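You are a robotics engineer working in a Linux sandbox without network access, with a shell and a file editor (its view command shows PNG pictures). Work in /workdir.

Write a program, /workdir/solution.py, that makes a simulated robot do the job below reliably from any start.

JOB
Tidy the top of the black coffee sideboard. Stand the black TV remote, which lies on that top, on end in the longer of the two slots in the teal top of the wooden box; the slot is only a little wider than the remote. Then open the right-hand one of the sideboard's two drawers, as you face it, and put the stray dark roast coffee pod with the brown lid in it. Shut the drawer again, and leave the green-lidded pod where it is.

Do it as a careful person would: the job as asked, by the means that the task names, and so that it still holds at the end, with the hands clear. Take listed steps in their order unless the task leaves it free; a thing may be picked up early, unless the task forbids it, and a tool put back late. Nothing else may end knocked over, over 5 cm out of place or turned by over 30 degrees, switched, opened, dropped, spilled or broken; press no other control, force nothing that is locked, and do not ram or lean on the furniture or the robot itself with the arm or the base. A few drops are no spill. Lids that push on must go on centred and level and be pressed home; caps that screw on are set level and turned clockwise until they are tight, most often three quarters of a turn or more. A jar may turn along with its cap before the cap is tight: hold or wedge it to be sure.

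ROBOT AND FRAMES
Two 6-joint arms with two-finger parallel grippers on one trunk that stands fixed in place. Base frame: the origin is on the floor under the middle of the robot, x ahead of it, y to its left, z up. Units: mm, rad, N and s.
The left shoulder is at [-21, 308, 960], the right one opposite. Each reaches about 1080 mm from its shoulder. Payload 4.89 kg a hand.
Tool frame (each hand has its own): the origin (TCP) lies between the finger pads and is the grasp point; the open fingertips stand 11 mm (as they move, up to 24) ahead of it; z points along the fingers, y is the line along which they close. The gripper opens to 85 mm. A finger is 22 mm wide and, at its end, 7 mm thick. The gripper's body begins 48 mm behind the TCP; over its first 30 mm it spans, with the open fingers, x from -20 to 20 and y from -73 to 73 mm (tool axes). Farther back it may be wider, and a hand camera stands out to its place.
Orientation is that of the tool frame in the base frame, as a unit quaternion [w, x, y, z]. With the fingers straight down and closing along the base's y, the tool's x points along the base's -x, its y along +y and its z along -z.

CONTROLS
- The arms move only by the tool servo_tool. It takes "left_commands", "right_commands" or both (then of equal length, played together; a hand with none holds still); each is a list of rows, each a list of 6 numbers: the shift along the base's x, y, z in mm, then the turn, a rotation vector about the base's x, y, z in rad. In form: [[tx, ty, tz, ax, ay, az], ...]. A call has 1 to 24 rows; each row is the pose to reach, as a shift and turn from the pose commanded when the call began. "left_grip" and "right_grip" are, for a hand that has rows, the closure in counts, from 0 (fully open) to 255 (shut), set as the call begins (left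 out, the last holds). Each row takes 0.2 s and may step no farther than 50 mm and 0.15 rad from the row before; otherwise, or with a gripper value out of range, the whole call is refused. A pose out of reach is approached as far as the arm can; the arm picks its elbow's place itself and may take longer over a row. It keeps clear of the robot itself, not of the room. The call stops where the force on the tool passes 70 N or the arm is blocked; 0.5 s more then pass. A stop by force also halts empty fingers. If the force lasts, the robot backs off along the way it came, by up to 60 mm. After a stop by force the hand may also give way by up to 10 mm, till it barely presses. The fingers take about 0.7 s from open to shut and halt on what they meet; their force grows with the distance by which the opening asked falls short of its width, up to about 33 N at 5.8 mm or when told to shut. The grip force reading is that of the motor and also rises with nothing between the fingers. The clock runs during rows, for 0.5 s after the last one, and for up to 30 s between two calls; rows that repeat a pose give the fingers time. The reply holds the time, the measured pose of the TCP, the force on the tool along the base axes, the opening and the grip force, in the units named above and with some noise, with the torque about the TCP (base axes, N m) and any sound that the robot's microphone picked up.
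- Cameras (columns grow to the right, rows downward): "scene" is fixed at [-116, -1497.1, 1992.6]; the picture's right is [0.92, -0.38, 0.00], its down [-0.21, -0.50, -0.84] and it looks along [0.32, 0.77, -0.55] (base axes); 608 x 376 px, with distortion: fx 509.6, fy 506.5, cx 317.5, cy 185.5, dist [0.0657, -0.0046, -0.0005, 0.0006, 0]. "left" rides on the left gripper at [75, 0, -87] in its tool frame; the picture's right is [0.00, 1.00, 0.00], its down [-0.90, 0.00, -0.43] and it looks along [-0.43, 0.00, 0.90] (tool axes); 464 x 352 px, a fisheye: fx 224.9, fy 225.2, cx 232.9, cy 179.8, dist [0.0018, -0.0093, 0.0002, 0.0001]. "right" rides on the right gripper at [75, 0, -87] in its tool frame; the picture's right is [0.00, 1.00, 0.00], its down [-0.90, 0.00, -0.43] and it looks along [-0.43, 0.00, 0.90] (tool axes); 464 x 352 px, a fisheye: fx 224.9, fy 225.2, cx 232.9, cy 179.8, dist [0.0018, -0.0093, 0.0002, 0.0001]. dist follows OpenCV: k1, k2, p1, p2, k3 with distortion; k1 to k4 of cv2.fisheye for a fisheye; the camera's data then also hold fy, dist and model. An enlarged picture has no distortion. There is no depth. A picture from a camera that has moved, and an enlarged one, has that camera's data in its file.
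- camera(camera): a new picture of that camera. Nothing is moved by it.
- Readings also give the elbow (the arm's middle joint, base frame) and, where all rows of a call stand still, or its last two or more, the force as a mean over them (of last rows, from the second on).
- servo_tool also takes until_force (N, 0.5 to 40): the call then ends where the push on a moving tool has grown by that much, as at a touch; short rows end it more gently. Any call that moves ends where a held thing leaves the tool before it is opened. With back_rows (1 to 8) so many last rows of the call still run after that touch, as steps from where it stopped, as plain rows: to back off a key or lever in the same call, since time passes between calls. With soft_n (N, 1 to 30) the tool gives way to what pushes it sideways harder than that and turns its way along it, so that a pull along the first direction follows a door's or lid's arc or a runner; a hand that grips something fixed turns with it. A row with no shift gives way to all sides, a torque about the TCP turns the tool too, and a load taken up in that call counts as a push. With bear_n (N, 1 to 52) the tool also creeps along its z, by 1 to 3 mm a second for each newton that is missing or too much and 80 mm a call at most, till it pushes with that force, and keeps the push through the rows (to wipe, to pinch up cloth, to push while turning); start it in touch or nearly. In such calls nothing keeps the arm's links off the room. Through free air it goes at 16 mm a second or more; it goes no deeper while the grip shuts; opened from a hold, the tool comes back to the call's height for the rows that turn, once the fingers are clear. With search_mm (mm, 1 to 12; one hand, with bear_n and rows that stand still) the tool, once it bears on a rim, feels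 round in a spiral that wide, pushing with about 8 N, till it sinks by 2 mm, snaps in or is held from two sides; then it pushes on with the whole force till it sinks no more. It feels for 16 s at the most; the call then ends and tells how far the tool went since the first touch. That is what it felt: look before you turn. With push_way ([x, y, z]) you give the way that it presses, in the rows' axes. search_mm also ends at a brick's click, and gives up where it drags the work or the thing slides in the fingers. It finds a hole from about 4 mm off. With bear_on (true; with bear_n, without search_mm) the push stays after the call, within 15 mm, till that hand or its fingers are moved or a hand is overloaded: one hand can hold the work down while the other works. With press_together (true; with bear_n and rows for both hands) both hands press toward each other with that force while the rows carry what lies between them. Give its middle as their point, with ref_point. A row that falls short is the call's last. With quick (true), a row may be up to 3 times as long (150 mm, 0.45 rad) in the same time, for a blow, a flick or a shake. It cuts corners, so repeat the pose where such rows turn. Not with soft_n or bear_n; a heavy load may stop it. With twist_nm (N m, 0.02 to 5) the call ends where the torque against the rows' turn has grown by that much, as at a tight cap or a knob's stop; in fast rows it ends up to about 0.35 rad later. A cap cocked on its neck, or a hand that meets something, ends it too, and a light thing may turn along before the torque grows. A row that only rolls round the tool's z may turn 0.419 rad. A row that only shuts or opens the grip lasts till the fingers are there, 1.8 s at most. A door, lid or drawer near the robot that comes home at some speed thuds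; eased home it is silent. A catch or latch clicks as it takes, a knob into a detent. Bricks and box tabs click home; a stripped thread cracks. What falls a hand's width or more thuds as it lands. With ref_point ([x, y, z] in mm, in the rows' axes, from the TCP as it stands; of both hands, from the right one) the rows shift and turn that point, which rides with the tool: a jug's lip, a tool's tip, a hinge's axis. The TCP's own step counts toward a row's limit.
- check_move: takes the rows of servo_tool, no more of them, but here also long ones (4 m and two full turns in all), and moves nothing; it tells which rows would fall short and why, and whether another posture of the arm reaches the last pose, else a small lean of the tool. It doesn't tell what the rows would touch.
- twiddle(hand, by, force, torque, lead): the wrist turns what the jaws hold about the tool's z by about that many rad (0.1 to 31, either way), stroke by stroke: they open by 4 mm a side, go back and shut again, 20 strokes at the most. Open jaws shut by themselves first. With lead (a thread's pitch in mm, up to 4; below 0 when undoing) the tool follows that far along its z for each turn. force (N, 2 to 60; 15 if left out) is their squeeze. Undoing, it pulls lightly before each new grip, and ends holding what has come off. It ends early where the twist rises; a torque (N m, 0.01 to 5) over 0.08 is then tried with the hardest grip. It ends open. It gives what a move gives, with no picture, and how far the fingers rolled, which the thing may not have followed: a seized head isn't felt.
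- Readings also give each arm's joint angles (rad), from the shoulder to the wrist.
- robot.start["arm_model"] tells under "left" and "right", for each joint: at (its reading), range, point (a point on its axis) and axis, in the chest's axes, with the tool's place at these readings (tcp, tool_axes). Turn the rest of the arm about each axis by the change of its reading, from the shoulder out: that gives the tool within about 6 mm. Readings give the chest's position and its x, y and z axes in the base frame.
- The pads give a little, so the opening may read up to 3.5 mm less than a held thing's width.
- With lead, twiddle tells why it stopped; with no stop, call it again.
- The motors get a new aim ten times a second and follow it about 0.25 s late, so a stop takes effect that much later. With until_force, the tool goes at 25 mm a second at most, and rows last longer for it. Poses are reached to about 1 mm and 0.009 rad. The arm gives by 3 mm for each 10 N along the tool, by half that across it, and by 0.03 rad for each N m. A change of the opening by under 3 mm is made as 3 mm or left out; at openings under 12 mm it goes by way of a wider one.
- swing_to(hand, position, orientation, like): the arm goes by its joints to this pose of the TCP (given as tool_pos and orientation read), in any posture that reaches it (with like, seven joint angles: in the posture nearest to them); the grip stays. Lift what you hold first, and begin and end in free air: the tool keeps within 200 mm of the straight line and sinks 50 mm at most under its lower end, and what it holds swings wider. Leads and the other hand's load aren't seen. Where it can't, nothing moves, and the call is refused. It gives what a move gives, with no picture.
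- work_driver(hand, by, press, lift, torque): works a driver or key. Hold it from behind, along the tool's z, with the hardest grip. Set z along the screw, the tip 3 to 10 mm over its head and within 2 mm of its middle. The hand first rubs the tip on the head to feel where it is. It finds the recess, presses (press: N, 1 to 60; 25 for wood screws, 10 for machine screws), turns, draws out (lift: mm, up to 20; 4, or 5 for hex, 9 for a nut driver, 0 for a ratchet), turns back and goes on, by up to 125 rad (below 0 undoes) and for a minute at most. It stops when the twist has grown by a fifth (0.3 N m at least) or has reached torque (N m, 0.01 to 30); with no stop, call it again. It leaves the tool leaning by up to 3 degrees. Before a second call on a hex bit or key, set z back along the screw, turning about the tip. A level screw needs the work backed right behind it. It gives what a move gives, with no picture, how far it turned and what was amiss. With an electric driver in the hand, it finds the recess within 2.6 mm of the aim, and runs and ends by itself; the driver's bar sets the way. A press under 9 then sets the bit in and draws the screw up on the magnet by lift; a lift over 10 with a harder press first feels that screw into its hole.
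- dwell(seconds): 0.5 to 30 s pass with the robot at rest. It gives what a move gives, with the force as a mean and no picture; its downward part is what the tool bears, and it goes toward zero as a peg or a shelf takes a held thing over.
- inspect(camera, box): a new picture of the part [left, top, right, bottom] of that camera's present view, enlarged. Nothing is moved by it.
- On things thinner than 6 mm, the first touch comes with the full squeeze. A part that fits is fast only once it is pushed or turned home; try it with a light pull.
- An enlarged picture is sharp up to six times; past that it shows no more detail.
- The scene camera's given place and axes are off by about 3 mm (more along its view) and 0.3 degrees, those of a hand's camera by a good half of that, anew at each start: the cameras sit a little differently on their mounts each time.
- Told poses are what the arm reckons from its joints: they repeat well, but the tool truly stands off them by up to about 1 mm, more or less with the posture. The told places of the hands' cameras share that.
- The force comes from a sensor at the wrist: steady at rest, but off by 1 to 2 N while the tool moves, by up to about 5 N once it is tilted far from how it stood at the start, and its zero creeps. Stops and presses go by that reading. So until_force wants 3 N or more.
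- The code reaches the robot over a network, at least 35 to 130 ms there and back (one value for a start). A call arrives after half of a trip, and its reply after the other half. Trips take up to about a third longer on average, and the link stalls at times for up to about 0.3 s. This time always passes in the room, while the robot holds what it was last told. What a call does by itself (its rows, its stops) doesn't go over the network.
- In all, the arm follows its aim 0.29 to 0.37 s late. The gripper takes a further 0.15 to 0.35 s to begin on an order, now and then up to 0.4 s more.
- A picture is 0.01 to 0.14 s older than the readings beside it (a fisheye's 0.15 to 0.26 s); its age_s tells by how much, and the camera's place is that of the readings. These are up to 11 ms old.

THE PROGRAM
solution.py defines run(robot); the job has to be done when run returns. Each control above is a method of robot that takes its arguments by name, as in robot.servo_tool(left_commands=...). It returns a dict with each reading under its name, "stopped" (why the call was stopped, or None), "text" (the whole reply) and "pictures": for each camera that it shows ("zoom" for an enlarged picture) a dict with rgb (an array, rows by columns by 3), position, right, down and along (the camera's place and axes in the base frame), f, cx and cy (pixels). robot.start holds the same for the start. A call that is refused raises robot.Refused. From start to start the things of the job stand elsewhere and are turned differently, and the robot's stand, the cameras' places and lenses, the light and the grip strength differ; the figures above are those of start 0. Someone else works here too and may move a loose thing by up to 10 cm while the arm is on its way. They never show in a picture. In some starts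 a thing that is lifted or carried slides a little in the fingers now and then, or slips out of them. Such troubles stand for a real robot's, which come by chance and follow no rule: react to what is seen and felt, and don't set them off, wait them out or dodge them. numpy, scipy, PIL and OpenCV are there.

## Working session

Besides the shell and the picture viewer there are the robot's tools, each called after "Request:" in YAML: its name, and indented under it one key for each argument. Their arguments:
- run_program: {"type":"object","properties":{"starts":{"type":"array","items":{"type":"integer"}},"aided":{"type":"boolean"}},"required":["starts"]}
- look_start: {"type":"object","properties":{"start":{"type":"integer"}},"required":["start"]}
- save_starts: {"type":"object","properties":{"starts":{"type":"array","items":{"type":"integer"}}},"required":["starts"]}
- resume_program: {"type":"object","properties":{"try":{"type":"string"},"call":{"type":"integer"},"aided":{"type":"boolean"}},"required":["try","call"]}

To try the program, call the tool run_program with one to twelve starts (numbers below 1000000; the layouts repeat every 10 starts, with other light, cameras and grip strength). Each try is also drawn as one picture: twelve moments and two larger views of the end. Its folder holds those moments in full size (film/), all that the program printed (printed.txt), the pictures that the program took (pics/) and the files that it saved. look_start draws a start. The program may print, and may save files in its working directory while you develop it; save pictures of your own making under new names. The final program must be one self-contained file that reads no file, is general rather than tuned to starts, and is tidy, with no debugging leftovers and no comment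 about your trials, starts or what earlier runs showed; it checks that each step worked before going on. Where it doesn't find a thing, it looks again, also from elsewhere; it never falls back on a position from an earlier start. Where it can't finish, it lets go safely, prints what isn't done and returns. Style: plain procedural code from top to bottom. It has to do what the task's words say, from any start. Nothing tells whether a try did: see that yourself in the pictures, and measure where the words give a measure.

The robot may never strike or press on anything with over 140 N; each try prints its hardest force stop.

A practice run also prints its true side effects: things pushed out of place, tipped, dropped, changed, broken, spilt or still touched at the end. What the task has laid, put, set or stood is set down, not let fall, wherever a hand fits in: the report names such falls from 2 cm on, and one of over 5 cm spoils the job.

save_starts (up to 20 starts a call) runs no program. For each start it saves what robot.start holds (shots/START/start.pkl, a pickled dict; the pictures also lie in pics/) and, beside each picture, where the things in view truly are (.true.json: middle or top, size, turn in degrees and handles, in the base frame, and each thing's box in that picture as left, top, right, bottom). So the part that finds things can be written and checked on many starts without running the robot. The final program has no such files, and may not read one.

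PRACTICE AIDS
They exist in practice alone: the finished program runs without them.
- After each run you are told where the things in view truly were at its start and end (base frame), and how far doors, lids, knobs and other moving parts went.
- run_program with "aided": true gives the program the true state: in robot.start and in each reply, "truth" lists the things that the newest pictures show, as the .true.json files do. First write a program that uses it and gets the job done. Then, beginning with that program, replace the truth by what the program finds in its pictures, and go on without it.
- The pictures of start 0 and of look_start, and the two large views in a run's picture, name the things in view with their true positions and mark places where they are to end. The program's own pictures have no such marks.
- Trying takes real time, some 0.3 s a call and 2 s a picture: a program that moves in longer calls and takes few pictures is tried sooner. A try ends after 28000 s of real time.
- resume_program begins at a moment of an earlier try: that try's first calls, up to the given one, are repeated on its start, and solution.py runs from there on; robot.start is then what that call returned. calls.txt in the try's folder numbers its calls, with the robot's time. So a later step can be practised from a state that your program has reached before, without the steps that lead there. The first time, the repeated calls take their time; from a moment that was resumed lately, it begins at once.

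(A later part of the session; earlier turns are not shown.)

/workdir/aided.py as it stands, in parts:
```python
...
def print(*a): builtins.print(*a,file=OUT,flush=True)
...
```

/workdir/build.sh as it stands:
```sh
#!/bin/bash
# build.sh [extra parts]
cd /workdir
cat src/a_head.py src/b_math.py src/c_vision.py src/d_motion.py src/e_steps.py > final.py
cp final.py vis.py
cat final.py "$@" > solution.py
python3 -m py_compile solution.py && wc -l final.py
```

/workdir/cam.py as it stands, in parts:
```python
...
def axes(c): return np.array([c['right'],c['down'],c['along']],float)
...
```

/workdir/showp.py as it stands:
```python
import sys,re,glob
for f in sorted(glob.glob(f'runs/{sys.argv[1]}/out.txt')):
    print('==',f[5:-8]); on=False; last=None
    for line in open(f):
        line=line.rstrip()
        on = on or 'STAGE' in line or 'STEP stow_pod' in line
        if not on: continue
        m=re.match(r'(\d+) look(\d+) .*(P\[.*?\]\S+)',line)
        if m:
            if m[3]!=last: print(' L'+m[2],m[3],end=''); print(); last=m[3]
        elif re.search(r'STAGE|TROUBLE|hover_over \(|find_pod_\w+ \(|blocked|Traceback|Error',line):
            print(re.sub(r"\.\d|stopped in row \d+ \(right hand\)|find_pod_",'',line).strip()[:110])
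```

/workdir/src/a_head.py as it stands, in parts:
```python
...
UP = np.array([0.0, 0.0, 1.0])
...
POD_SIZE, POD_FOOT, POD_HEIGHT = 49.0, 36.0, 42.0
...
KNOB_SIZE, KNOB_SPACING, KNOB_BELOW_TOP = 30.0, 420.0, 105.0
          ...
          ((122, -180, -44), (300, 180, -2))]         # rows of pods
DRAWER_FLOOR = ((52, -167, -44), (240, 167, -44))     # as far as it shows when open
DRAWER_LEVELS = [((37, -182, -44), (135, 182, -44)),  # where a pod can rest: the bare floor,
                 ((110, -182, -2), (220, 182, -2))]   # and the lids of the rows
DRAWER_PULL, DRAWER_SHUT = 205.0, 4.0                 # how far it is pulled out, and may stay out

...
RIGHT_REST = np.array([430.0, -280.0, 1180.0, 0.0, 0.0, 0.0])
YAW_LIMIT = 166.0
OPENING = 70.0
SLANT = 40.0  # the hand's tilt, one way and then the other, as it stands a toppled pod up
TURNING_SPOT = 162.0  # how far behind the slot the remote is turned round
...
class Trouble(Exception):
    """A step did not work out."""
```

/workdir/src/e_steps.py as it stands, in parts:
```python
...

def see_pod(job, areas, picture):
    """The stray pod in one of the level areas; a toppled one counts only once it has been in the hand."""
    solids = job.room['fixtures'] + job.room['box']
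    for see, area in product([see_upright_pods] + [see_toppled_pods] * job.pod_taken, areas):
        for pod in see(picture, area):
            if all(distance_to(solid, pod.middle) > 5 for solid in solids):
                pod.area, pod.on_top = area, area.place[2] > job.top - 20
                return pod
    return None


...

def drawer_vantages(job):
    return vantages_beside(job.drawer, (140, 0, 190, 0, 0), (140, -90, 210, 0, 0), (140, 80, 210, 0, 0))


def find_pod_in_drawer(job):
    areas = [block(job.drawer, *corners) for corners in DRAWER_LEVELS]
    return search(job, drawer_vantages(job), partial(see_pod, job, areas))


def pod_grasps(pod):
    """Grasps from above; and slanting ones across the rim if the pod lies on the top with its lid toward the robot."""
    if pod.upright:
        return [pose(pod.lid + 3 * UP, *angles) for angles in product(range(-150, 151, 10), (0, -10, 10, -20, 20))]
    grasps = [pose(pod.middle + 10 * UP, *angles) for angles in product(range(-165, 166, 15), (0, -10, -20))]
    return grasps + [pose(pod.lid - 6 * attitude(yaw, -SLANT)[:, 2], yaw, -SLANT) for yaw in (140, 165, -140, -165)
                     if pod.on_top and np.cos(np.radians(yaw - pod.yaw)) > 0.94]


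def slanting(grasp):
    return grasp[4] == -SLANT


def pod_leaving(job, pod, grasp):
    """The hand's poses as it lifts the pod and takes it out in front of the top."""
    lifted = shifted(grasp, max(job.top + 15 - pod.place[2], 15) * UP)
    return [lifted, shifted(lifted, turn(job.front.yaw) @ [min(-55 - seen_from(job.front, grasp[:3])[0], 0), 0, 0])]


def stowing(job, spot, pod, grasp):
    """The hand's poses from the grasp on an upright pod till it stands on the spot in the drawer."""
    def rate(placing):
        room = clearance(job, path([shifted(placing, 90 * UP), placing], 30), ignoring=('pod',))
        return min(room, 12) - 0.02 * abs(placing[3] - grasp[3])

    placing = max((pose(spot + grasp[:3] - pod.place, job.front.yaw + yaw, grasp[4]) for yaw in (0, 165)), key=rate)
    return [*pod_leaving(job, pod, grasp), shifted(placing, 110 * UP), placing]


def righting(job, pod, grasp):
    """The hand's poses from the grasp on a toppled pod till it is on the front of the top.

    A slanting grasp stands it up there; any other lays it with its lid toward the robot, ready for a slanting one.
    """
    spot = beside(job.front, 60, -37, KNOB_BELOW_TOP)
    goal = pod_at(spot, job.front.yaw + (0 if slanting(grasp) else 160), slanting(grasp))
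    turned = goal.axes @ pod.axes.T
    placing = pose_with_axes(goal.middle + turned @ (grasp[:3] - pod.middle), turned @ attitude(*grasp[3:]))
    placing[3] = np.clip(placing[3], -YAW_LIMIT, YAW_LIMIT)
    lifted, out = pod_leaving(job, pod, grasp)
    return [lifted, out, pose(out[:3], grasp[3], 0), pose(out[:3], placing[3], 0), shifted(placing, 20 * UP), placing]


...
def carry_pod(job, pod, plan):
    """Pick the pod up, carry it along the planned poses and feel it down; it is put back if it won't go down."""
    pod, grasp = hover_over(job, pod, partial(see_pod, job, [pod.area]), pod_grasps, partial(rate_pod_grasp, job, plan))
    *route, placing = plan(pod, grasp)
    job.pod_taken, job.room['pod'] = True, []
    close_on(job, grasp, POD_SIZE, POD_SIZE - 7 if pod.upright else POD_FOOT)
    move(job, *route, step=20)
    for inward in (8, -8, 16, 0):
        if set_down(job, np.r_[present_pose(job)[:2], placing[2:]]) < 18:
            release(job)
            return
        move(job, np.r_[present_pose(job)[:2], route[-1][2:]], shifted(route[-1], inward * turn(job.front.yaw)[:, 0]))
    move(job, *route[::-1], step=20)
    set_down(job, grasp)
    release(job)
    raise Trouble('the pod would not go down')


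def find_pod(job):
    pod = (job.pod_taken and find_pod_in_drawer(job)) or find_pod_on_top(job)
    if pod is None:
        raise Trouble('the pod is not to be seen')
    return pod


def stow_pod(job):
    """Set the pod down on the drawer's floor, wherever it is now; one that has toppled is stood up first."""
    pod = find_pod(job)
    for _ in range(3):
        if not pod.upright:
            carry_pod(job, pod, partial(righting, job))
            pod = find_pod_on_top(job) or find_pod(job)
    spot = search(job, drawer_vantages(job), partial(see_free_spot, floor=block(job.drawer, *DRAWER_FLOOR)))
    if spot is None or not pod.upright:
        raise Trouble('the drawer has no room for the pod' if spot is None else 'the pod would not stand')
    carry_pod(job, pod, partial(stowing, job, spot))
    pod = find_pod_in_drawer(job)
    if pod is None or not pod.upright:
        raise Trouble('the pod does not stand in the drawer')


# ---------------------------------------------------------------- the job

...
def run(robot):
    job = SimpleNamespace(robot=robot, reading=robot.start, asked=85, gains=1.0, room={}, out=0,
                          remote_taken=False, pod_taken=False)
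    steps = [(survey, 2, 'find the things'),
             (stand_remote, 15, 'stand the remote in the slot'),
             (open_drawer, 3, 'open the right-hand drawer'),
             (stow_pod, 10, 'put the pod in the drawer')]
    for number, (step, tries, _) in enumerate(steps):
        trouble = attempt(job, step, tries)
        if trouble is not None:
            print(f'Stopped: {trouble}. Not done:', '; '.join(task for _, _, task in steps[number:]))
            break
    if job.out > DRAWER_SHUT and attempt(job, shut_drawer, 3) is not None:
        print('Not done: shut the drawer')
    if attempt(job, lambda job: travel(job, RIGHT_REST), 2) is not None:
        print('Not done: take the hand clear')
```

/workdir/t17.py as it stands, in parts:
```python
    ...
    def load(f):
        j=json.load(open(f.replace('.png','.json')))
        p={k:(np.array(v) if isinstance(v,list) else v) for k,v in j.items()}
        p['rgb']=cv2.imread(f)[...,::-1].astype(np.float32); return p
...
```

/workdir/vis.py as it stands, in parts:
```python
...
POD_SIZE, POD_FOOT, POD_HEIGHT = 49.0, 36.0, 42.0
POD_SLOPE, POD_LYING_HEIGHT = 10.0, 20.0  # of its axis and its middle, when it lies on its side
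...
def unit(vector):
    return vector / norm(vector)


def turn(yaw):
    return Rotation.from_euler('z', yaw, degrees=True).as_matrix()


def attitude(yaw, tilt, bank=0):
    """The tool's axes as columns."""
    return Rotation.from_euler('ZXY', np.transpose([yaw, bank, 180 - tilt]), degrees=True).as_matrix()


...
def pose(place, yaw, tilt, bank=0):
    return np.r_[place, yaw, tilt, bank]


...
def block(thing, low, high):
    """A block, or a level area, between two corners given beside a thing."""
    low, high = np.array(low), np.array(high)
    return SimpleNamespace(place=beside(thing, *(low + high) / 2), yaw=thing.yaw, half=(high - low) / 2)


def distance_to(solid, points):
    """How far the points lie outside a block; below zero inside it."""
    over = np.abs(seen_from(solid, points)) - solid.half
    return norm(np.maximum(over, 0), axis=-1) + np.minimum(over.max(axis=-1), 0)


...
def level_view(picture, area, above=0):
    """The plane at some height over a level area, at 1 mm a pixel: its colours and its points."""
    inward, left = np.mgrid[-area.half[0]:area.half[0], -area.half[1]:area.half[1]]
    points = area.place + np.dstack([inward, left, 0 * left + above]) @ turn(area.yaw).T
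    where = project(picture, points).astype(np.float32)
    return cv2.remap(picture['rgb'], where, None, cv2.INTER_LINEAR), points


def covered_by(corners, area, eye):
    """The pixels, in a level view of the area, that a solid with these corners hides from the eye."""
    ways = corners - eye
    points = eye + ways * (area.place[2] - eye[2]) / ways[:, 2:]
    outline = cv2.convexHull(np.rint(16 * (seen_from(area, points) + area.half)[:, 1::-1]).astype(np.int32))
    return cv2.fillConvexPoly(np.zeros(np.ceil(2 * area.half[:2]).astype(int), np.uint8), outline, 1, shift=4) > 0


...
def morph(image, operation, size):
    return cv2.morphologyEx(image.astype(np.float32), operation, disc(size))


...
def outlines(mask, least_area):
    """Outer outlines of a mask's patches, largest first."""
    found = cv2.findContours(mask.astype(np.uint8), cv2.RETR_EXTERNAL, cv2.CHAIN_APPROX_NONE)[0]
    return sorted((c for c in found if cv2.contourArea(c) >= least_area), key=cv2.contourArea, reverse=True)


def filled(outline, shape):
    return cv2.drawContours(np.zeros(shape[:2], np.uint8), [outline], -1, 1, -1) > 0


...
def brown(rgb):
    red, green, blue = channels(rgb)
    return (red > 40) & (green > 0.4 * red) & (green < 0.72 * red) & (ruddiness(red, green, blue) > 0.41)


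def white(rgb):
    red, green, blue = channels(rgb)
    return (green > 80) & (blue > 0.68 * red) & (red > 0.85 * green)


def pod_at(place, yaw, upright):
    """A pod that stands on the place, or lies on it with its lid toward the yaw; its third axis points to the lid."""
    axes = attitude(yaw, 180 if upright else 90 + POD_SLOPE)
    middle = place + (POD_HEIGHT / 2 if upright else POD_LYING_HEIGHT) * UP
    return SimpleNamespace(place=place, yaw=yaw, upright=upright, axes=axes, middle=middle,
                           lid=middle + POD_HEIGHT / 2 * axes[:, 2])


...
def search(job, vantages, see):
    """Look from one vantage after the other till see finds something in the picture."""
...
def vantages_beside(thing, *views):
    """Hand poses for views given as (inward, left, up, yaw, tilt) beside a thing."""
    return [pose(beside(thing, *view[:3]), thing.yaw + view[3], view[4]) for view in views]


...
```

View /workdir/pics/tmp18.png

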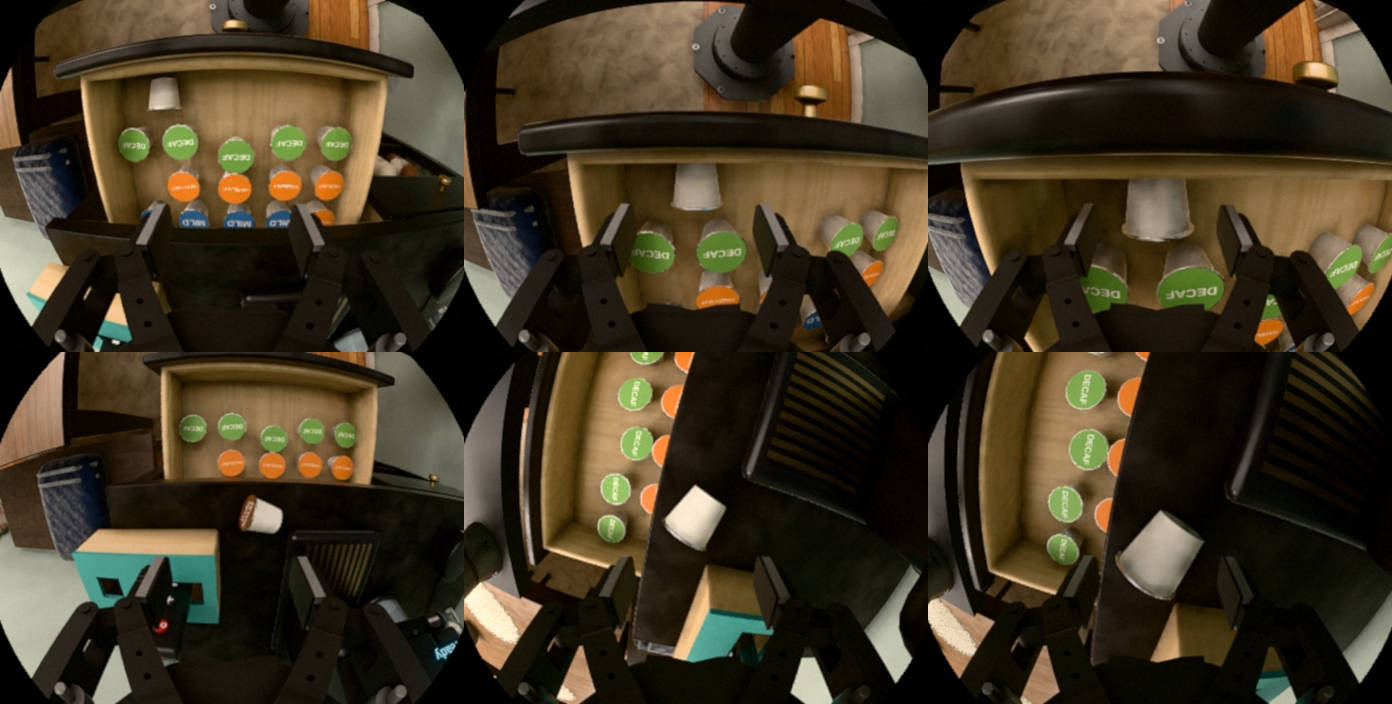

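```bash
cd /workdir && cp -r src src_bak_027 && python3 - <<'EOF'
import re
h=open('src/a_head.py').read()
old=h[h.index("DRAWER_FLOOR = "):h.index("DRAWER_PULL, DRAWER_SHUT")]
h=h.replace(old,"DRAWER_FLOOR = ((52, -167, -44), (240, 167, -44))     # as far as it shows when open\n")
h=h.replace("YAW_LIMIT = 166.0\n","YAW_LIMIT = 166.0\nPOD_YAWS = range(-135, 166, 15)  # the wrist reaches these both on the top and in the drawer\n")
open('src/a_head.py','w').write(h)

e=open('src/e_steps.py').read()
a=e.index("def see_pod(job"); b=e.index("def drawer_vantages")
e=e[:a]+'''def see_pod(job, area, picture):
    """The stray pod in a level area; a toppled one counts only once it has been in the hand."""
    solids = job.room['fixtures'] + job.room['box']
    for see in (see_upright_pods, see_toppled_pods) if job.pod_taken else (see_upright_pods,):
        for pod in see(picture, area):
            if all(distance_to(solid, pod.middle) > 5 for solid in solids):
                pod.area, pod.on_top = area, area.place[2] > job.top - 20
                return pod
    return None


def find_pod_on_top(job):
    vantages = vantages_beside(job.front, (30, -70, 310, 0, 0), (0, -160, 340, 0, 10), (-40, 60, 320, 0, 10),
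                               (200, -100, 360, 0, 0), (330, -140, 340, 0, 0))
    top = block(job.front, (-10, -270, KNOB_BELOW_TOP), (444, 330, KNOB_BELOW_TOP))
    pod = search(job, vantages, partial(see_pod, job, top))
    job.room['pod'] = [] if pod is None else [block(pod, (-22, -22, 0), (22, 22, POD_HEIGHT))]
    return pod


'''+e[b:]
a=e.index("def find_pod_in_drawer"); b=e.index("def slanting")
e=e[:a]+'''def find_pod_in_drawer(job):
    floor = block(job.drawer, *DRAWER_FLOOR)
    floor.half += (15, 15, 0)
    return search(job, drawer_vantages(job), partial(see_pod, job, floor))


def find_pod(job):
    """The stray pod, wherever it is; a toppled pod in the drawer is taken for it only if none is on the top."""
    pod = find_pod_in_drawer(job) if job.pod_taken else None
    if pod is None or not pod.upright:
        pod = find_pod_on_top(job) or pod
    if pod is None:
        raise Trouble('the pod is not to be seen')
    return pod


def find_free_spot(job):
    spot = search(job, drawer_vantages(job), partial(see_free_spot, floor=block(job.drawer, *DRAWER_FLOOR)))
    if spot is None:
        raise Trouble('the drawer has no room for the pod')
    return spot


def pod_grasps(pod):
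    """Grasps from above; and slanting ones across the rim if the pod lies on the top with its lid toward the robot."""
    if pod.upright:
        return [pose(pod.lid + 3 * UP, *angles) for angles in product(range(-150, 151, 10), (0, -10, 10, -20, 20))]
    grasps = [pose(pod.middle + 10 * UP, *angles) for angles in product(POD_YAWS, (0, -10, -20))]
    return grasps + [pose(pod.lid - 6 * attitude(yaw, -SLANT)[:, 2], yaw, -SLANT) for yaw in (140, 165, -140)
                     if pod.on_top and np.cos(np.radians(yaw - pod.yaw)) > 0.94]


'''+e[b:]
e=e.replace("placing[3] = np.clip(placing[3], -YAW_LIMIT, YAW_LIMIT)","placing[3] = np.clip(placing[3], POD_YAWS[0], POD_YAWS[-1])")
e=e.replace("partial(see_pod, job, [pod.area])","partial(see_pod, job, pod.area)")
a=e.index("def find_pod(job):\n    pod = (job"); b=e.index("# ---------------------------------------------------------------- the job")
e=e[:a]+'''def stow_pod(job):
    """Carry the pod till it is seen standing in the drawer; one that has toppled is stood up on the top first."""
    for _ in range(5):
        pod = find_pod(job)
        if not pod.upright:
            carry_pod(job, pod, partial(righting, job))
        elif pod.on_top:
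            carry_pod(job, pod, partial(stowing, job, find_free_spot(job)))
        else:
            return
    raise Trouble('the pod does not stand in the drawer')


'''+e[b:]
e=e.replace("(stow_pod, 10, 'put the pod in the drawer')","(stow_pod, 6, 'stand the pod in the drawer')")
open('src/e_steps.py','w').write(e)
EOF
cat src/y_pod.py; ./build.sh src/z_dev.py; grep -n "POD_YAWS\|DRAWER_LEVELS" src/*.py
```

```text
# ================= practice only: go on from a moment with the drawer open and the pod out of the fingers
def _run(robot):
    job = SimpleNamespace(robot=robot, reading=robot.start, asked=70, gains=np.array(GAINS), room={}, out=0, pod_taken=True, remote_taken=True)
    box = SimpleNamespace(place=np.array([631., -311, 995.7]), yaw=0.)
    box.slot = SimpleNamespace(place=np.array([631., -262, 995.7]), yaw=0.)
    place_box(job, box); job.top = 918.7
    job.room['remote'] = [block(box.slot, (-15, -25, 0), (15, 25, 103))]
    place_sideboard(job, SimpleNamespace(place=np.array([483.5, -121, 813.7]), yaw=0.))
    place_drawer(job, np.array([283., -121, 813.7]))
    print(attempt(job, stow_pod, TRIES))
    print(attempt(job, shut_drawer, 3))
    travel(job, RIGHT_REST)
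GAINS = [1.002, 1.0, 0.976]
TRIES = 4
1179 final.py
src/a_head.py:52:POD_YAWS = range(-135, 166, 15)  # the wrist reaches these both on the top and in the drawer
src/e_steps.py:409:    grasps = [pose(pod.middle + 10 * UP, *angles) for angles in product(POD_YAWS, (0, -10, -20))]
src/e_steps.py:443:    placing[3] = np.clip(placing[3], POD_YAWS[0], POD_YAWS[-1])
```

```bash
cd /workdir && ./build.sh src/z_dev.py src/y_pod.py
```

```text
1179 final.py
```

Request:
resume_program:
  try: "023_start1558"
  call: 117
  aided: true

```text
start 1558: the program ran to its end; ended at 299 s after 78 calls; force stops 0; side effects: none; picture: runs/029_start1558/film.png
truly, at the start (base frame, mm): tv remote middle [845.0, -256.0, 928.0], turned 60.0 degrees; coffee pod drawer middle [645.0, -120.0, 802.0], slid to 0.0 (shut 0.0, open 288.0); dark roast coffee pod middle [579.0, -150.0, 941.0], turned 95.0 degrees; brew button middle [588.0, 15.0, 1114.0], slid to -0.0 (shut 0.0, open 2.0); cup size dial middle [575.0, -72.0, 1137.0], turned to 0.0 degrees (shut 0.0, open 100.0); brewer lid middle [683.0, -30.0, 1200.0], turned to -0.0 degrees (shut 0.0, open 80.0); shape sorter middle [630.0, -310.0, 958.0], turned 90.0 degrees; pod coffee brewer middle [710.0, 32.0, 1050.0], turned -90.0 degrees; frother button middle [570.0, 310.0, 941.0], slid to -0.0 (shut 0.0, open 2.0); brewer water tank middle [765.0, 115.0, 1042.0], turned -90.0 degrees; milk frother base middle [630.0, 310.0, 943.0], turned -90.0 degrees
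truly, at the end (base frame, mm): tv remote middle [629.0, -263.0, 1012.0], turned -89.0 degrees; coffee pod drawer middle [645.0, -120.0, 802.0], slid to -0.0 (shut 0.0, open 288.0); dark roast coffee pod middle [575.0, -88.0, 792.0], turned -42.0 degrees; remote power button middle [619.0, -263.0, 1067.0], slid to -0.0 (shut 0.0, open 2.0); volume up button middle [619.0, -263.0, 1027.0], slid to -0.0 (shut 0.0, open 2.0); cup size dial middle [575.0, -72.0, 1137.0], turned to 0.0 degrees (shut 0.0, open 100.0); brew button middle [588.0, 15.0, 1114.0], slid to -0.0 (shut 0.0, open 2.0); volume down button middle [619.0, -263.0, 997.0], slid to -0.0 (shut 0.0, open 2.0); shape sorter middle [630.0, -310.0, 958.0], turned 90.0 degrees; frother button middle [570.0, 310.0, 941.0], slid to -0.0 (shut 0.0, open 2.0); brewer lid middle [683.0, -30.0, 1200.0], turned to -0.0 degrees (shut 0.0, open 80.0); milk frother base middle [630.0, 310.0, 943.0], turned -90.0 degrees; brewer water tank middle [765.0, 115.0, 1042.0], turned -90.0 degrees; decaf coffee pod middle [570.0, 470.0, 941.0], turned -90.0 degrees; pod coffee brewer middle [710.0, 32.0, 1050.0], turned -90.0 degrees; decaf coffee pod middle [631.0, -259.0, 792.0], turned -96.0 degrees
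truly, parts that move: coffee pod drawer slides from 0 (shut) to 288 (open) mm: 0 at the start, 0 to 200.9 on the way, -0 at the end; brew button slides from 0 (shut) to 2 (open) mm: -0 at the start, -0 to -0 on the way, -0 at the end; cup size dial turns from 0 (shut) to 100 (open) degrees: 0 at the start, 0 to 0 on the way, 0 at the end; brewer lid turns from 0 (shut) to 80 (open) degrees: -0 at the start, -0 to -0 on the way, -0 at the end; frother button slides from 0 (shut) to 2 (open) mm: -0 at the start, -0 to -0 on the way, -0 at the end; volume down button slides from 0 (shut) to 2 (open) mm: -0 at the start, -0 to -0 on the way, -0 at the end; volume up button slides from 0 (shut) to 2 (open) mm: -0 at the start, -0 to -0 on the way, -0 at the end; remote power button slides from 0 (shut) to 2 (open) mm: -0 at the start, -0 to -0 on the way, -0 at the end
None
None
```

```bash
cd /workdir && sed -n 84,95p runs/027_start48/calls.txt; sed -n 52,61p runs/027_start48/out.txt | cut -c1-200; python3 showp.py '029*'
```

```text
84 125.1 s servo_tool
85 126.4 s servo_tool
86 128.1 s dwell
87 129.4 s servo_tool
88 131.3 s servo_tool
89 134.4 s servo_tool
90 135.6 s dwell
91 135.7 s camera
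92 136.7 s servo_tool
93 138.5 s servo_tool
94 139.6 s dwell
95 139.7 s camera
117 look19 hover_over<g<carry_pod [580, -151, 1052, 80, 20, 0] R[625, -263, 1012]/-90/90 P[579, -150, 941]/95/0 D198
119 look20 hover_over<g<carry_pod [582, -148, 992, 80, 20, 0] R[625, -263, 1012]/-90/90 P[579, -150, 941]/95/0 D198
      hover_over ([581.5, -148.0, 917.0], [581.5, -148.0, 962.0, 80.0, 20.0, 0.0], 'clear', 8.3)
121   servo close_on {'until_force': 8} off [0.4, 0.6, 0.1, 0.2, 0.6, -0.3] F [0.6, -0.6, -1.0] w 70.3  []
      grip (42.0, 48.3, 15.3)
STAGE drop at [524.8, -148.0, 977.0, 80.0, 20.0, 0.0]
TROUBLE Trouble('drop at x=525')
      grip (70.0, 70.0, 0.1)
STEP stow_pod
136 look21 search<find_pod_in_drawer<g [427, -122, 1002, 0, 0, 0] R[625, -263, 1012]/-90/90 P[368, -214, 790]/-89/80 D198
== 029_start1558
 L0 P[518, -144, 939]/79/80
on_top ([515, -144, 938], False, 167)
hover_over ([516, -144, 918], [492, -140, 946, 165, -40, 0], 'clear', 46)
 L6 P[543, -158, 941]/-91/0
on_top ([541, -159, 939], True, 0)
hover_over ([541, -157, 918], [541, -157, 963, 110, 10, 0], 'clear', 12)
 L13 P[374, -88, 792]/-42/0
in_drawer ([372, -89, 790], True, 0)
 L15 P[575, -88, 792]/-42/0
```

Request:
resume_program:
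  try: "027_start48"
  call: 88
  aided: true

```text
start 48: the program ran to its end; ended at 362 s after 139 calls; force stops 0; side effects: none; picture: runs/030_start48/film.png
truly, at the start (base frame, mm): tv remote middle [845.0, -256.0, 928.0], turned 60.0 degrees; long sorter hole top [630.0, -261.0, 926.0], turned 90.0 degrees; coffee pod drawer middle [645.0, -120.0, 802.0], slid to 0.0 (shut 0.0, open 288.0); dark roast coffee pod middle [579.0, -150.0, 941.0], turned 95.0 degrees; brew button middle [588.0, 15.0, 1114.0], slid to -0.0 (shut 0.0, open 2.0); cup size dial middle [575.0, -72.0, 1137.0], turned to 0.0 degrees (shut 0.0, open 100.0); brewer lid middle [683.0, -30.0, 1200.0], turned to -0.0 degrees (shut 0.0, open 80.0); shape sorter middle [630.0, -310.0, 958.0], turned 90.0 degrees; pod coffee brewer middle [710.0, 32.0, 1050.0], turned -90.0 degrees; brewer water tank middle [765.0, 115.0, 1042.0], turned -90.0 degrees; frother button middle [570.0, 310.0, 941.0], slid to -0.0 (shut 0.0, open 2.0)
truly, at the end (base frame, mm): tv remote middle [625.0, -263.0, 1012.0], turned -90.0 degrees; long sorter hole top [630.0, -261.0, 926.0], turned 90.0 degrees; coffee pod drawer middle [645.0, -120.0, 802.0], slid to -0.0 (shut 0.0, open 288.0); remote power button middle [615.0, -263.0, 1067.0], slid to -0.0 (shut 0.0, open 2.0); volume up button middle [615.0, -263.0, 1027.0], slid to -0.0 (shut 0.0, open 2.0); volume down button middle [615.0, -263.0, 997.0], slid to -0.0 (shut 0.0, open 2.0); brew button middle [590.0, 20.0, 1114.0], slid to -0.0 (shut 0.0, open 2.0); cup size dial middle [575.0, -67.0, 1137.0], turned to 0.0 degrees (shut 0.0, open 100.0); shape sorter middle [630.0, -310.0, 958.0], turned 90.0 degrees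; frother button middle [570.0, 310.0, 941.0], slid to -0.0 (shut 0.0, open 2.0); brewer lid middle [686.0, -26.0, 1212.0], turned to 6.4 degrees (shut 0.0, open 80.0); milk frother base middle [630.0, 310.0, 943.0], turned -90.0 degrees; brewer water tank middle [767.0, 117.0, 1042.0], turned -91.0 degrees; decaf coffee pod middle [570.0, 470.0, 941.0], turned -90.0 degrees; pod coffee brewer middle [711.0, 36.0, 1050.0], turned -91.0 degrees
truly, parts that move: coffee pod drawer slides from 0 (shut) to 288 (open) mm: 0 at the start, 0 to 198.4 on the way, -0 at the end; brew button slides from 0 (shut) to 2 (open) mm: -0 at the start, -0 to -0 on the way, -0 at the end; cup size dial turns from 0 (shut) to 100 (open) degrees: 0 at the start, 0 to 0 on the way, 0 at the end; brewer lid turns from 0 (shut) to 80 (open) degrees: -0 at the start, -0 to 6.4 on the way, 6.4 at the end; frother button slides from 0 (shut) to 2 (open) mm: -0 at the start, -0 to -0 on the way, -0 at the end; volume down button slides from 0 (shut) to 2 (open) mm: -0 at the start, -0 to -0 on the way, -0 at the end; remote power button slides from 0 (shut) to 2 (open) mm: -0 at the start, -0 to -0 on the way, -0 at the end; volume up button slides from 0 (shut) to 2 (open) mm: -0 at the start, -0 to -0 on the way, -0 at the end
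177 stow_pod stopped in row 8 (right hand): the arm was bl
None
None
```

```bash
cd /workdir && cut -c1-200 runs/030_start48/out.txt | grep -v "servo set_down\|grip (70"
```

```text
      place_sideboard ([483.5, -121.0, 813.7], 0.0)
STEP stow_pod
136 look0 search<find_pod_in_drawer<g [424, -121, 1004, 0, 0, 0] R[625, -263, 1012]/-90/90 P[368, -214, 790]/-89/80 D198
      find_pod_in_drawer ([369.5, -215.6, 789.7], False, -7.2)
139 look1 search<find_pod_on_top<g [513, -191, 1124, 0, 0, 0] R[625, -263, 1012]/-90/90 P[368, -214, 790]/-89/80 D198
142 look2 search<find_pod_on_top<g [484, -281, 1154, 0, 10, 0] R[625, -263, 1012]/-90/90 P[368, -214, 790]/-89/80 D198
145 look3 search<find_pod_on_top<g [443, -61, 1134, 0, 10, 0] R[625, -263, 1012]/-90/90 P[368, -214, 790]/-89/80 D198
151 look4 search<find_pod_on_top<g [684, -221, 1174, 0, 0, 0] R[625, -263, 1012]/-90/90 P[368, -214, 790]/-89/80 D198
154 look5 search<find_pod_on_top<g [813, -262, 1154, 0, 0, 0] R[625, -263, 1012]/-90/90 P[368, -214, 790]/-89/80 D198
      find_pod_on_top None
162 look6 hover_over<g<carry_pod [370, -215, 890, 0, -10, 0] R[625, -263, 1012]/-90/90 P[368, -214, 790]/-89/80 D198
165 look7 hover_over<g<carry_pod [372, -218, 830, 0, -10, 0] R[625, -263, 1012]/-90/90 P[368, -214, 790]/-89/80 D198
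      hover_over ([378.1, -213.8, 769.7], [378.1, -213.8, 799.7, 0.0, -10.0, 0.0], 'clear', 4.6)
167   servo close_on {'until_force': 8} off [-0.3, 0.5, -0.6, -0.0, -0.1, 0.3] F [0.3, -0.4, -0.1] w 70.0  []
      grip (36.0, 48.3, 26.4)
177   servo move {} off [-8.6, -3.0, 0.8, -0.0, 0.5, -0.3] F [-0.2, 0.3, 0.0] w 48.3 stopped in row 8 (right hand): the arm w []
TROUBLE Trouble('stopped in row 8 (right hand): the arm was blocked (hand on something outside); the commanded pose is now the measured one')
180   servo let_go_safely {'until_force': 5} off [0.3, -0.1, 203.2, 0.0, 0.2, -0.3] F [-0.2, -0.1, 0.4] w 48.3 stopped in row 7 (right hand): the force []
STEP stow_pod
190 look8 search<find_pod_in_drawer<g [423, -121, 1004, 0, 0, 0] R[625, -263, 1012]/-90/90 P[532, -171, 939]/-19/80 D198
193 look9 search<find_pod_in_drawer<g [423, -211, 1023, 0, 0, 0] R[625, -263, 1012]/-90/90 P[532, -171, 939]/-19/80 D198
196 look10 search<find_pod_in_drawer<g [423, -41, 1024, 0, 0, 0] R[625, -263, 1012]/-90/90 P[532, -171, 939]/-19/80 D198
      find_pod_in_drawer None
199 look11 search<find_pod_on_top<g [513, -191, 1123, 0, 0, 0] R[625, -263, 1012]/-90/90 P[532, -171, 939]/-19/80 D198
      find_pod_on_top ([531.6, -171.5, 938.7], False, 70.4)
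203 look12 hover_over<g<carry_pod [532, -172, 1039, 15, 0, 0] R[625, -263, 1012]/-90/90 P[532, -171, 939]/-19/80 D198
205 look13 hover_over<g<carry_pod [532, -171, 979, 15, 0, 0] R[625, -263, 1012]/-90/90 P[532, -171, 939]/-19/80 D198
      hover_over ([532.0, -171.0, 918.7], [532.0, -171.0, 948.7, 15.0, 0.0, 0.0], 'clear', 10.3)
208   servo close_on {'until_force': 8} off [-0.2, -0.0, 0.4, 0.1, -0.2, -0.1] F [0.3, -0.4, 0.7] w 70.3  []
      grip (36.0, 56.7, 26.9)
      set_down 0.5
234 look14 search<find_pod_in_drawer<g [423, -121, 1004, 0, 0, 0] R[625, -263, 1012]/-90/90 P[546, -157, 939]/67/80 D198
237 look15 search<find_pod_in_drawer<g [423, -211, 1024, 0, 0, 0] R[625, -263, 1012]/-90/90 P[546, -157, 939]/67/80 D198
240 look16 search<find_pod_in_drawer<g [423, -41, 1024, 0, 0, 0] R[625, -263, 1012]/-90/90 P[546, -157, 939]/67/80 D198
      find_pod_in_drawer None
243 look17 search<find_pod_on_top<g [514, -192, 1124, 0, 0, 0] R[625, -263, 1012]/-90/90 P[546, -157, 939]/67/80 D198
      find_pod_on_top ([543.5, -158.5, 938.7], False, 156.8)
254 look18 hover_over<g<carry_pod [520, -149, 1036, 165, -40, 0] R[625, -263, 1012]/-90/90 P[546, -157, 939]/67/80 D198
256 look19 hover_over<g<carry_pod [525, -145, 978, 165, -40, 0] R[625, -263, 1012]/-90/90 P[546, -157, 939]/67/80 D198
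      hover_over ([547.1, -155.3, 918.7], [524.6, -145.6, 946.9, 165.0, -40.0, 0.0], 'clear', 21.3)
259   servo close_on {'until_force': 8} off [0.3, -0.4, -0.7, -0.0, 0.4, -0.0] F [-1.3, 0.8, 2.0] w 70.3  []
      grip (36.0, 47.9, 26.7)
      set_down 1.0
283 look20 search<find_pod_in_drawer<g [423, -121, 1004, 0, 0, 0] R[625, -263, 1012]/-90/90 P[542, -158, 941]/-90/0 D198
286 look21 search<find_pod_in_drawer<g [423, -210, 1024, 0, 0, 0] R[625, -263, 1012]/-90/90 P[542, -158, 941]/-90/0 D198
289 look22 search<find_pod_in_drawer<g [424, -41, 1023, 0, 0, 0] R[625, -263, 1012]/-90/90 P[542, -158, 941]/-90/0 D198
      find_pod_in_drawer None
292 look23 search<find_pod_on_top<g [513, -191, 1124, 0, 0, 0] R[625, -263, 1012]/-90/90 P[542, -158, 941]/-90/0 D198
      find_pod_on_top ([541.7, -159.5, 939.7], True, 0.0)
295 look24 search<find_free_spot<stow_pod [423, -121, 1004, 0, 0, 0] R[625, -263, 1012]/-90/90 P[542, -158, 941]/-90/0 D198
302 look25 hover_over<g<carry_pod [541, -159, 1054, -60, -10, 0] R[625, -263, 1012]/-90/90 P[542, -158, 941]/-90/0 D198
307 look26 hover_over<g<carry_pod [538, -157, 993, -60, -10, 0] R[625, -263, 1012]/-90/90 P[542, -158, 941]/-90/0 D198
      hover_over ([539.8, -157.5, 918.7], [539.8, -157.5, 963.7, -60.0, -10.0, 0.0], 'clear', 19.1)
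310   servo close_on {'until_force': 8} off [0.4, -0.1, 0.4, 0.2, -0.1, 0.0] F [0.3, -0.4, -0.4] w 70.3  []
      grip (42.0, 47.2, 16.7)
      set_down 0.6
331 look27 search<find_pod_in_drawer<g [423, -120, 1004, 0, 0, 0] R[625, -263, 1012]/-90/90 P[383, -140, 792]/-31/0 D198
      find_pod_in_drawer ([382.5, -140.5, 790.7], True, 0.0)
STEP shut_drawer
336 look28 search<find_knob<g [253, -122, 911, 0, 35, 0] R[625, -263, 1012]/-90/90 P[383, -140, 792]/-31/0 D198
      find_knob ([285.0, -121.7, 813.7], 198.5)
340   servo close_on {'until_force': 8} off [-0.2, 0.1, -0.8, -0.1, 0.3, -0.3] F [-1.0, 0.1, 1.3] w 70.0  []
      grip (15, 29.7, 26.8)
347   servo slide_drawer {'soft_n': 6} off [-5.7, 0.9, -0.4, 0.8, -0.6, -0.0] F [-17.3, 4.9, 1.7] w 29.7  []
354   servo slide_drawer {'until_force': 15} off [-11.0, 1.2, -0.3, 0.1, -0.6, -0.0] F [-4.0, 0.5, 0.7] w 29.7 stopped in row 8 (right hand): the force []
360 look29 search<find_knob<g [458, -120, 912, 0, 35, 0] R[625, -263, 1012]/-90/90 P[581, -140, 792]/-31/0 D-0
      find_knob ([484.2, -121.5, 813.7], -0.7)
```

View /workdir/runs/030_start48/film.png

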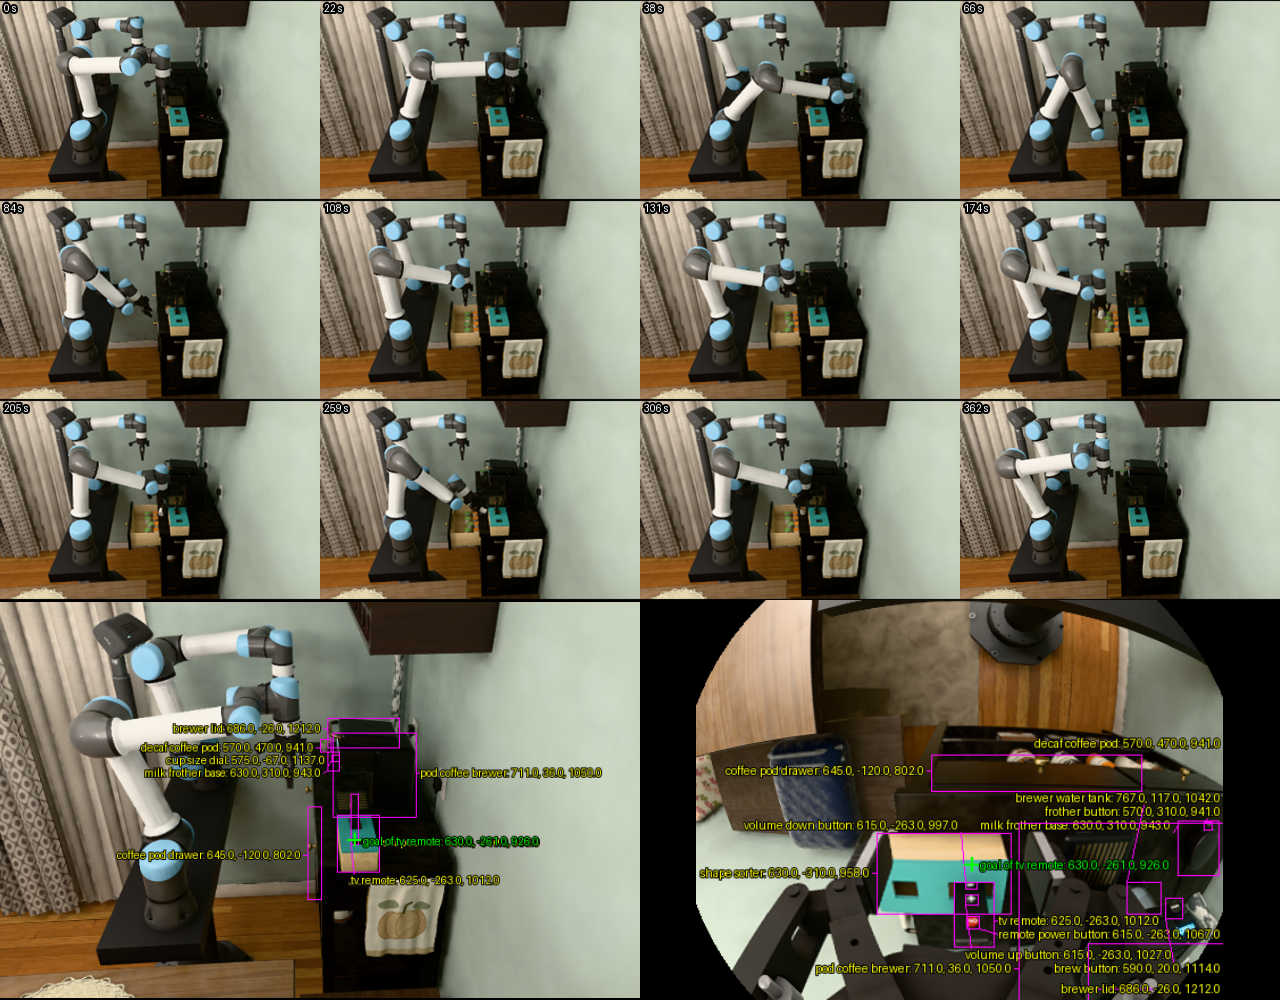

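```bash
cd /workdir && cat > t19.py <<'EOF'
import pickle,sys,glob,cv2,numpy as np
import vis
from vis import *
from multiprocessing import Pool
cases=[]
for d in sorted(glob.glob('runs/02[4-9]_*')+glob.glob('runs/03*_*')):
    try: L=pickle.load(open(d+'/log.pkl','rb'))
    except Exception: continue
    seen=set()
    for i,l in enumerate(L):
        for t in l['truth']:
            if t['name']=='dark roast coffee pod' and 70<t['tilt']<90:
                c=np.array(t['centre'],float); eye=np.array(l['pic']['position'])
                key=(tuple(np.round(eye/8)),tuple(np.round(c/5)))
                if unit(eye-c)[2]>0.72 and key not in seen and (c[2]>900 or c[0]<410):
                    seen.add(key); cases.append((d[5:],i,l['pic'],c,t['yaw']+90))
def fit(picture, place, w):
    eye = picture['position']
    area = SimpleNamespace(place=place + POD_LYING_HEIGHT * UP, yaw=0, half=np.array([50, 50, 0]))
    rgb = level_view(picture, area)[0]
    cup_seen, lid_seen = morph(white(rgb), cv2.MORPH_OPEN, 9) > 0, morph(brown(rgb), cv2.MORPH_CLOSE, 9) > 0
    circle = np.array([turn(yaw)[:, 0] for yaw in range(0, 360, 20)])
    def misfit(guess):
        pod = pod_at(place + np.r_[guess[:2], 0], guess[2], False)
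        rim, shoulder, foot = (pod.lid + (circle * size / 2 - below * UP) @ pod.axes.T
                               for size, below in ((POD_SIZE - 1, 0), (POD_SIZE - 3, 2), (POD_FOOT, POD_HEIGHT)))
        cup, lid = covered_by(np.vstack([shoulder, foot]), area, eye), covered_by(rim, area, eye)
        if (eye - pod.lid) @ pod.axes[:, 2] < 0:
            lid &= ~cup
        cup&=~lid
        return np.sum(cup_seen & ~cup)+w*np.sum(cup & ~cup_seen) + w*(np.sum(lid & ~lid_seen) - np.sum(lid & lid_seen))
    fits = [minimize(misfit, [0, 0, yaw], method='Nelder-Mead',
                     options={'initial_simplex': [0, 0, yaw] + np.eye(4, 3) * [5, 5, 20], 'xatol': 0.5})
            for yaw in range(0, 360, 45)]
    *shift, yaw = min(fits, key=lambda fit: fit.fun).x
    return place+[*shift,0], yaw
def one(case):
    n,i,p,c,yaw=case
    p={**p,'rgb':np.array(p['rgb'],np.float32)}
    area=SimpleNamespace(place=c-20*UP,yaw=0,half=np.array([45,45,0]))
    rgb,pts=level_view(p,area,20)
    o=outlines(morph(white(rgb), cv2.MORPH_OPEN, 21), 800)
    if not o: return f'{n} {i} not seen'
    m=pts[filled(o[0],rgb.shape)].mean(axis=0)-20*UP
    out=[]
    for w in (1,0.5,0.25):
        q,y=fit(p,m,w); out.append(f'{norm((q-c)[:2]):4.1f}/{(y-yaw+180)%360-180:5.0f}')
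    return f'{n} {i} {c.astype(int)} '+'  '.join(out)
with Pool(4) as P: print('\n'.join(P.map(one,cases)))
EOF
python3 t19.py
```

```text
024_start1558 4 [ 518 -144  939]  2.2/   -4   2.5/   -2   2.2/   -1
024_start1558 5 [ 518 -144  939]  1.7/   -0   2.0/    0   1.6/   -1
024_start1558 6 [ 518 -144  939]  1.8/    1   2.1/   -0   1.8/   -1
024_start1558 7 [363 -85 790]  2.7/  -98   2.8/  -97   3.2/   -1
025_start1558 3 [ 518 -144  939]  3.0/   -1   2.7/   -1   2.4/   -2
025_start1558 4 [ 518 -144  939]  2.5/   -2   2.4/   -2   2.5/   -2
025_start1558 5 [ 518 -144  939]  2.9/    1   3.2/   -2   3.2/   -2
025_start1558 9 [ 521 -190  939]  3.4/ -173   3.4/ -173   2.5/ -170
025_start1558 10 [ 521 -190  939]  2.4/ -172   2.1/ -172   2.1/ -172
025_start1558 11 [ 521 -190  939]  3.0/ -172   2.7/ -172   2.7/ -172
026_start1558 3 [ 518 -144  939]  2.8/   -1   2.4/   -1   2.1/   -4
026_start1558 4 [ 518 -144  939]  1.4/   -0   1.2/   -1   1.2/   -1
026_start1558 5 [ 518 -144  939]  1.6/    3   1.0/    2   0.5/    2
027_start43 29 [ 368 -251  790]  1.1/    3   3.1/    7   2.7/    6
027_start43 30 [ 368 -251  790]  2.4/    5   1.8/    3   2.5/    5
027_start44 21 [ 390 -120  790]  2.8/   24   3.0/   25   3.1/   23
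027_start44 22 [ 390 -120  790]  2.9/   23   2.8/   23   2.8/   23
027_start48 21 [ 368 -214  790]  3.0/   -9   3.8/   -9   2.1/   -9
027_start48 22 [ 368 -214  790]  5.7/   80   6.5/   81   6.2/   81
027_start48 23 [ 368 -214  790]  8.0/  -91   7.9/  -91   8.8/  -91
027_start48 24 [ 548 -152  939]  2.6/    1   2.7/    1   2.6/    1
027_start48 25 [ 548 -152  939]  2.3/    2   3.0/    1   2.6/    2
027_start48 26 [ 548 -152  939]  2.9/   -5   2.9/   -5   2.9/   -5
029_start1558 3 [ 518 -144  939]  3.0/    1   2.6/   -2   2.6/   -2
029_start1558 4 [ 518 -144  939]  0.8/    1   0.9/    0   0.9/    1
029_start1558 5 [ 518 -144  939]  2.0/    1   1.6/    2   1.8/    1
030_start48 0 [ 368 -214  790]  2.5/   -8   2.5/   -7   1.7/   -6
030_start48 1 [ 368 -214  790]  3.0/   -0   2.6/   -0   3.0/    1
030_start48 2 [ 368 -214  790]  3.2/    2   3.3/    1   2.8/    2
030_start48 3 [ 368 -214  790]  2.2/   -6   2.2/   -6   2.1/   -5
030_start48 4 not seen
030_start48 5 not seen
030_start48 6 [ 368 -214  790]  5.7/  -81   3.8/    8   3.4/    1
030_start48 7 [ 368 -214  790] 11.7/  -90   9.7/   88   9.1/   89
030_start48 11 [ 532 -171  939]  0.9/    0   0.9/   -2   0.7/    0
030_start48 12 [ 532 -171  939]  0.5/    1   0.5/    1   0.3/   -1
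030_start48 13 [ 532 -171  939]  0.8/    2   0.3/    2   0.7/    2
030_start48 17 [ 546 -157  939]  2.8/   -0   2.7/   -1   2.9/   -1
030_start48 18 [ 546 -157  939]  2.1/   -2   2.0/   -1   2.1/   -2
030_start48 19 [ 546 -157  939]  2.2/   -2   2.3/   -1   2.4/   -1
```

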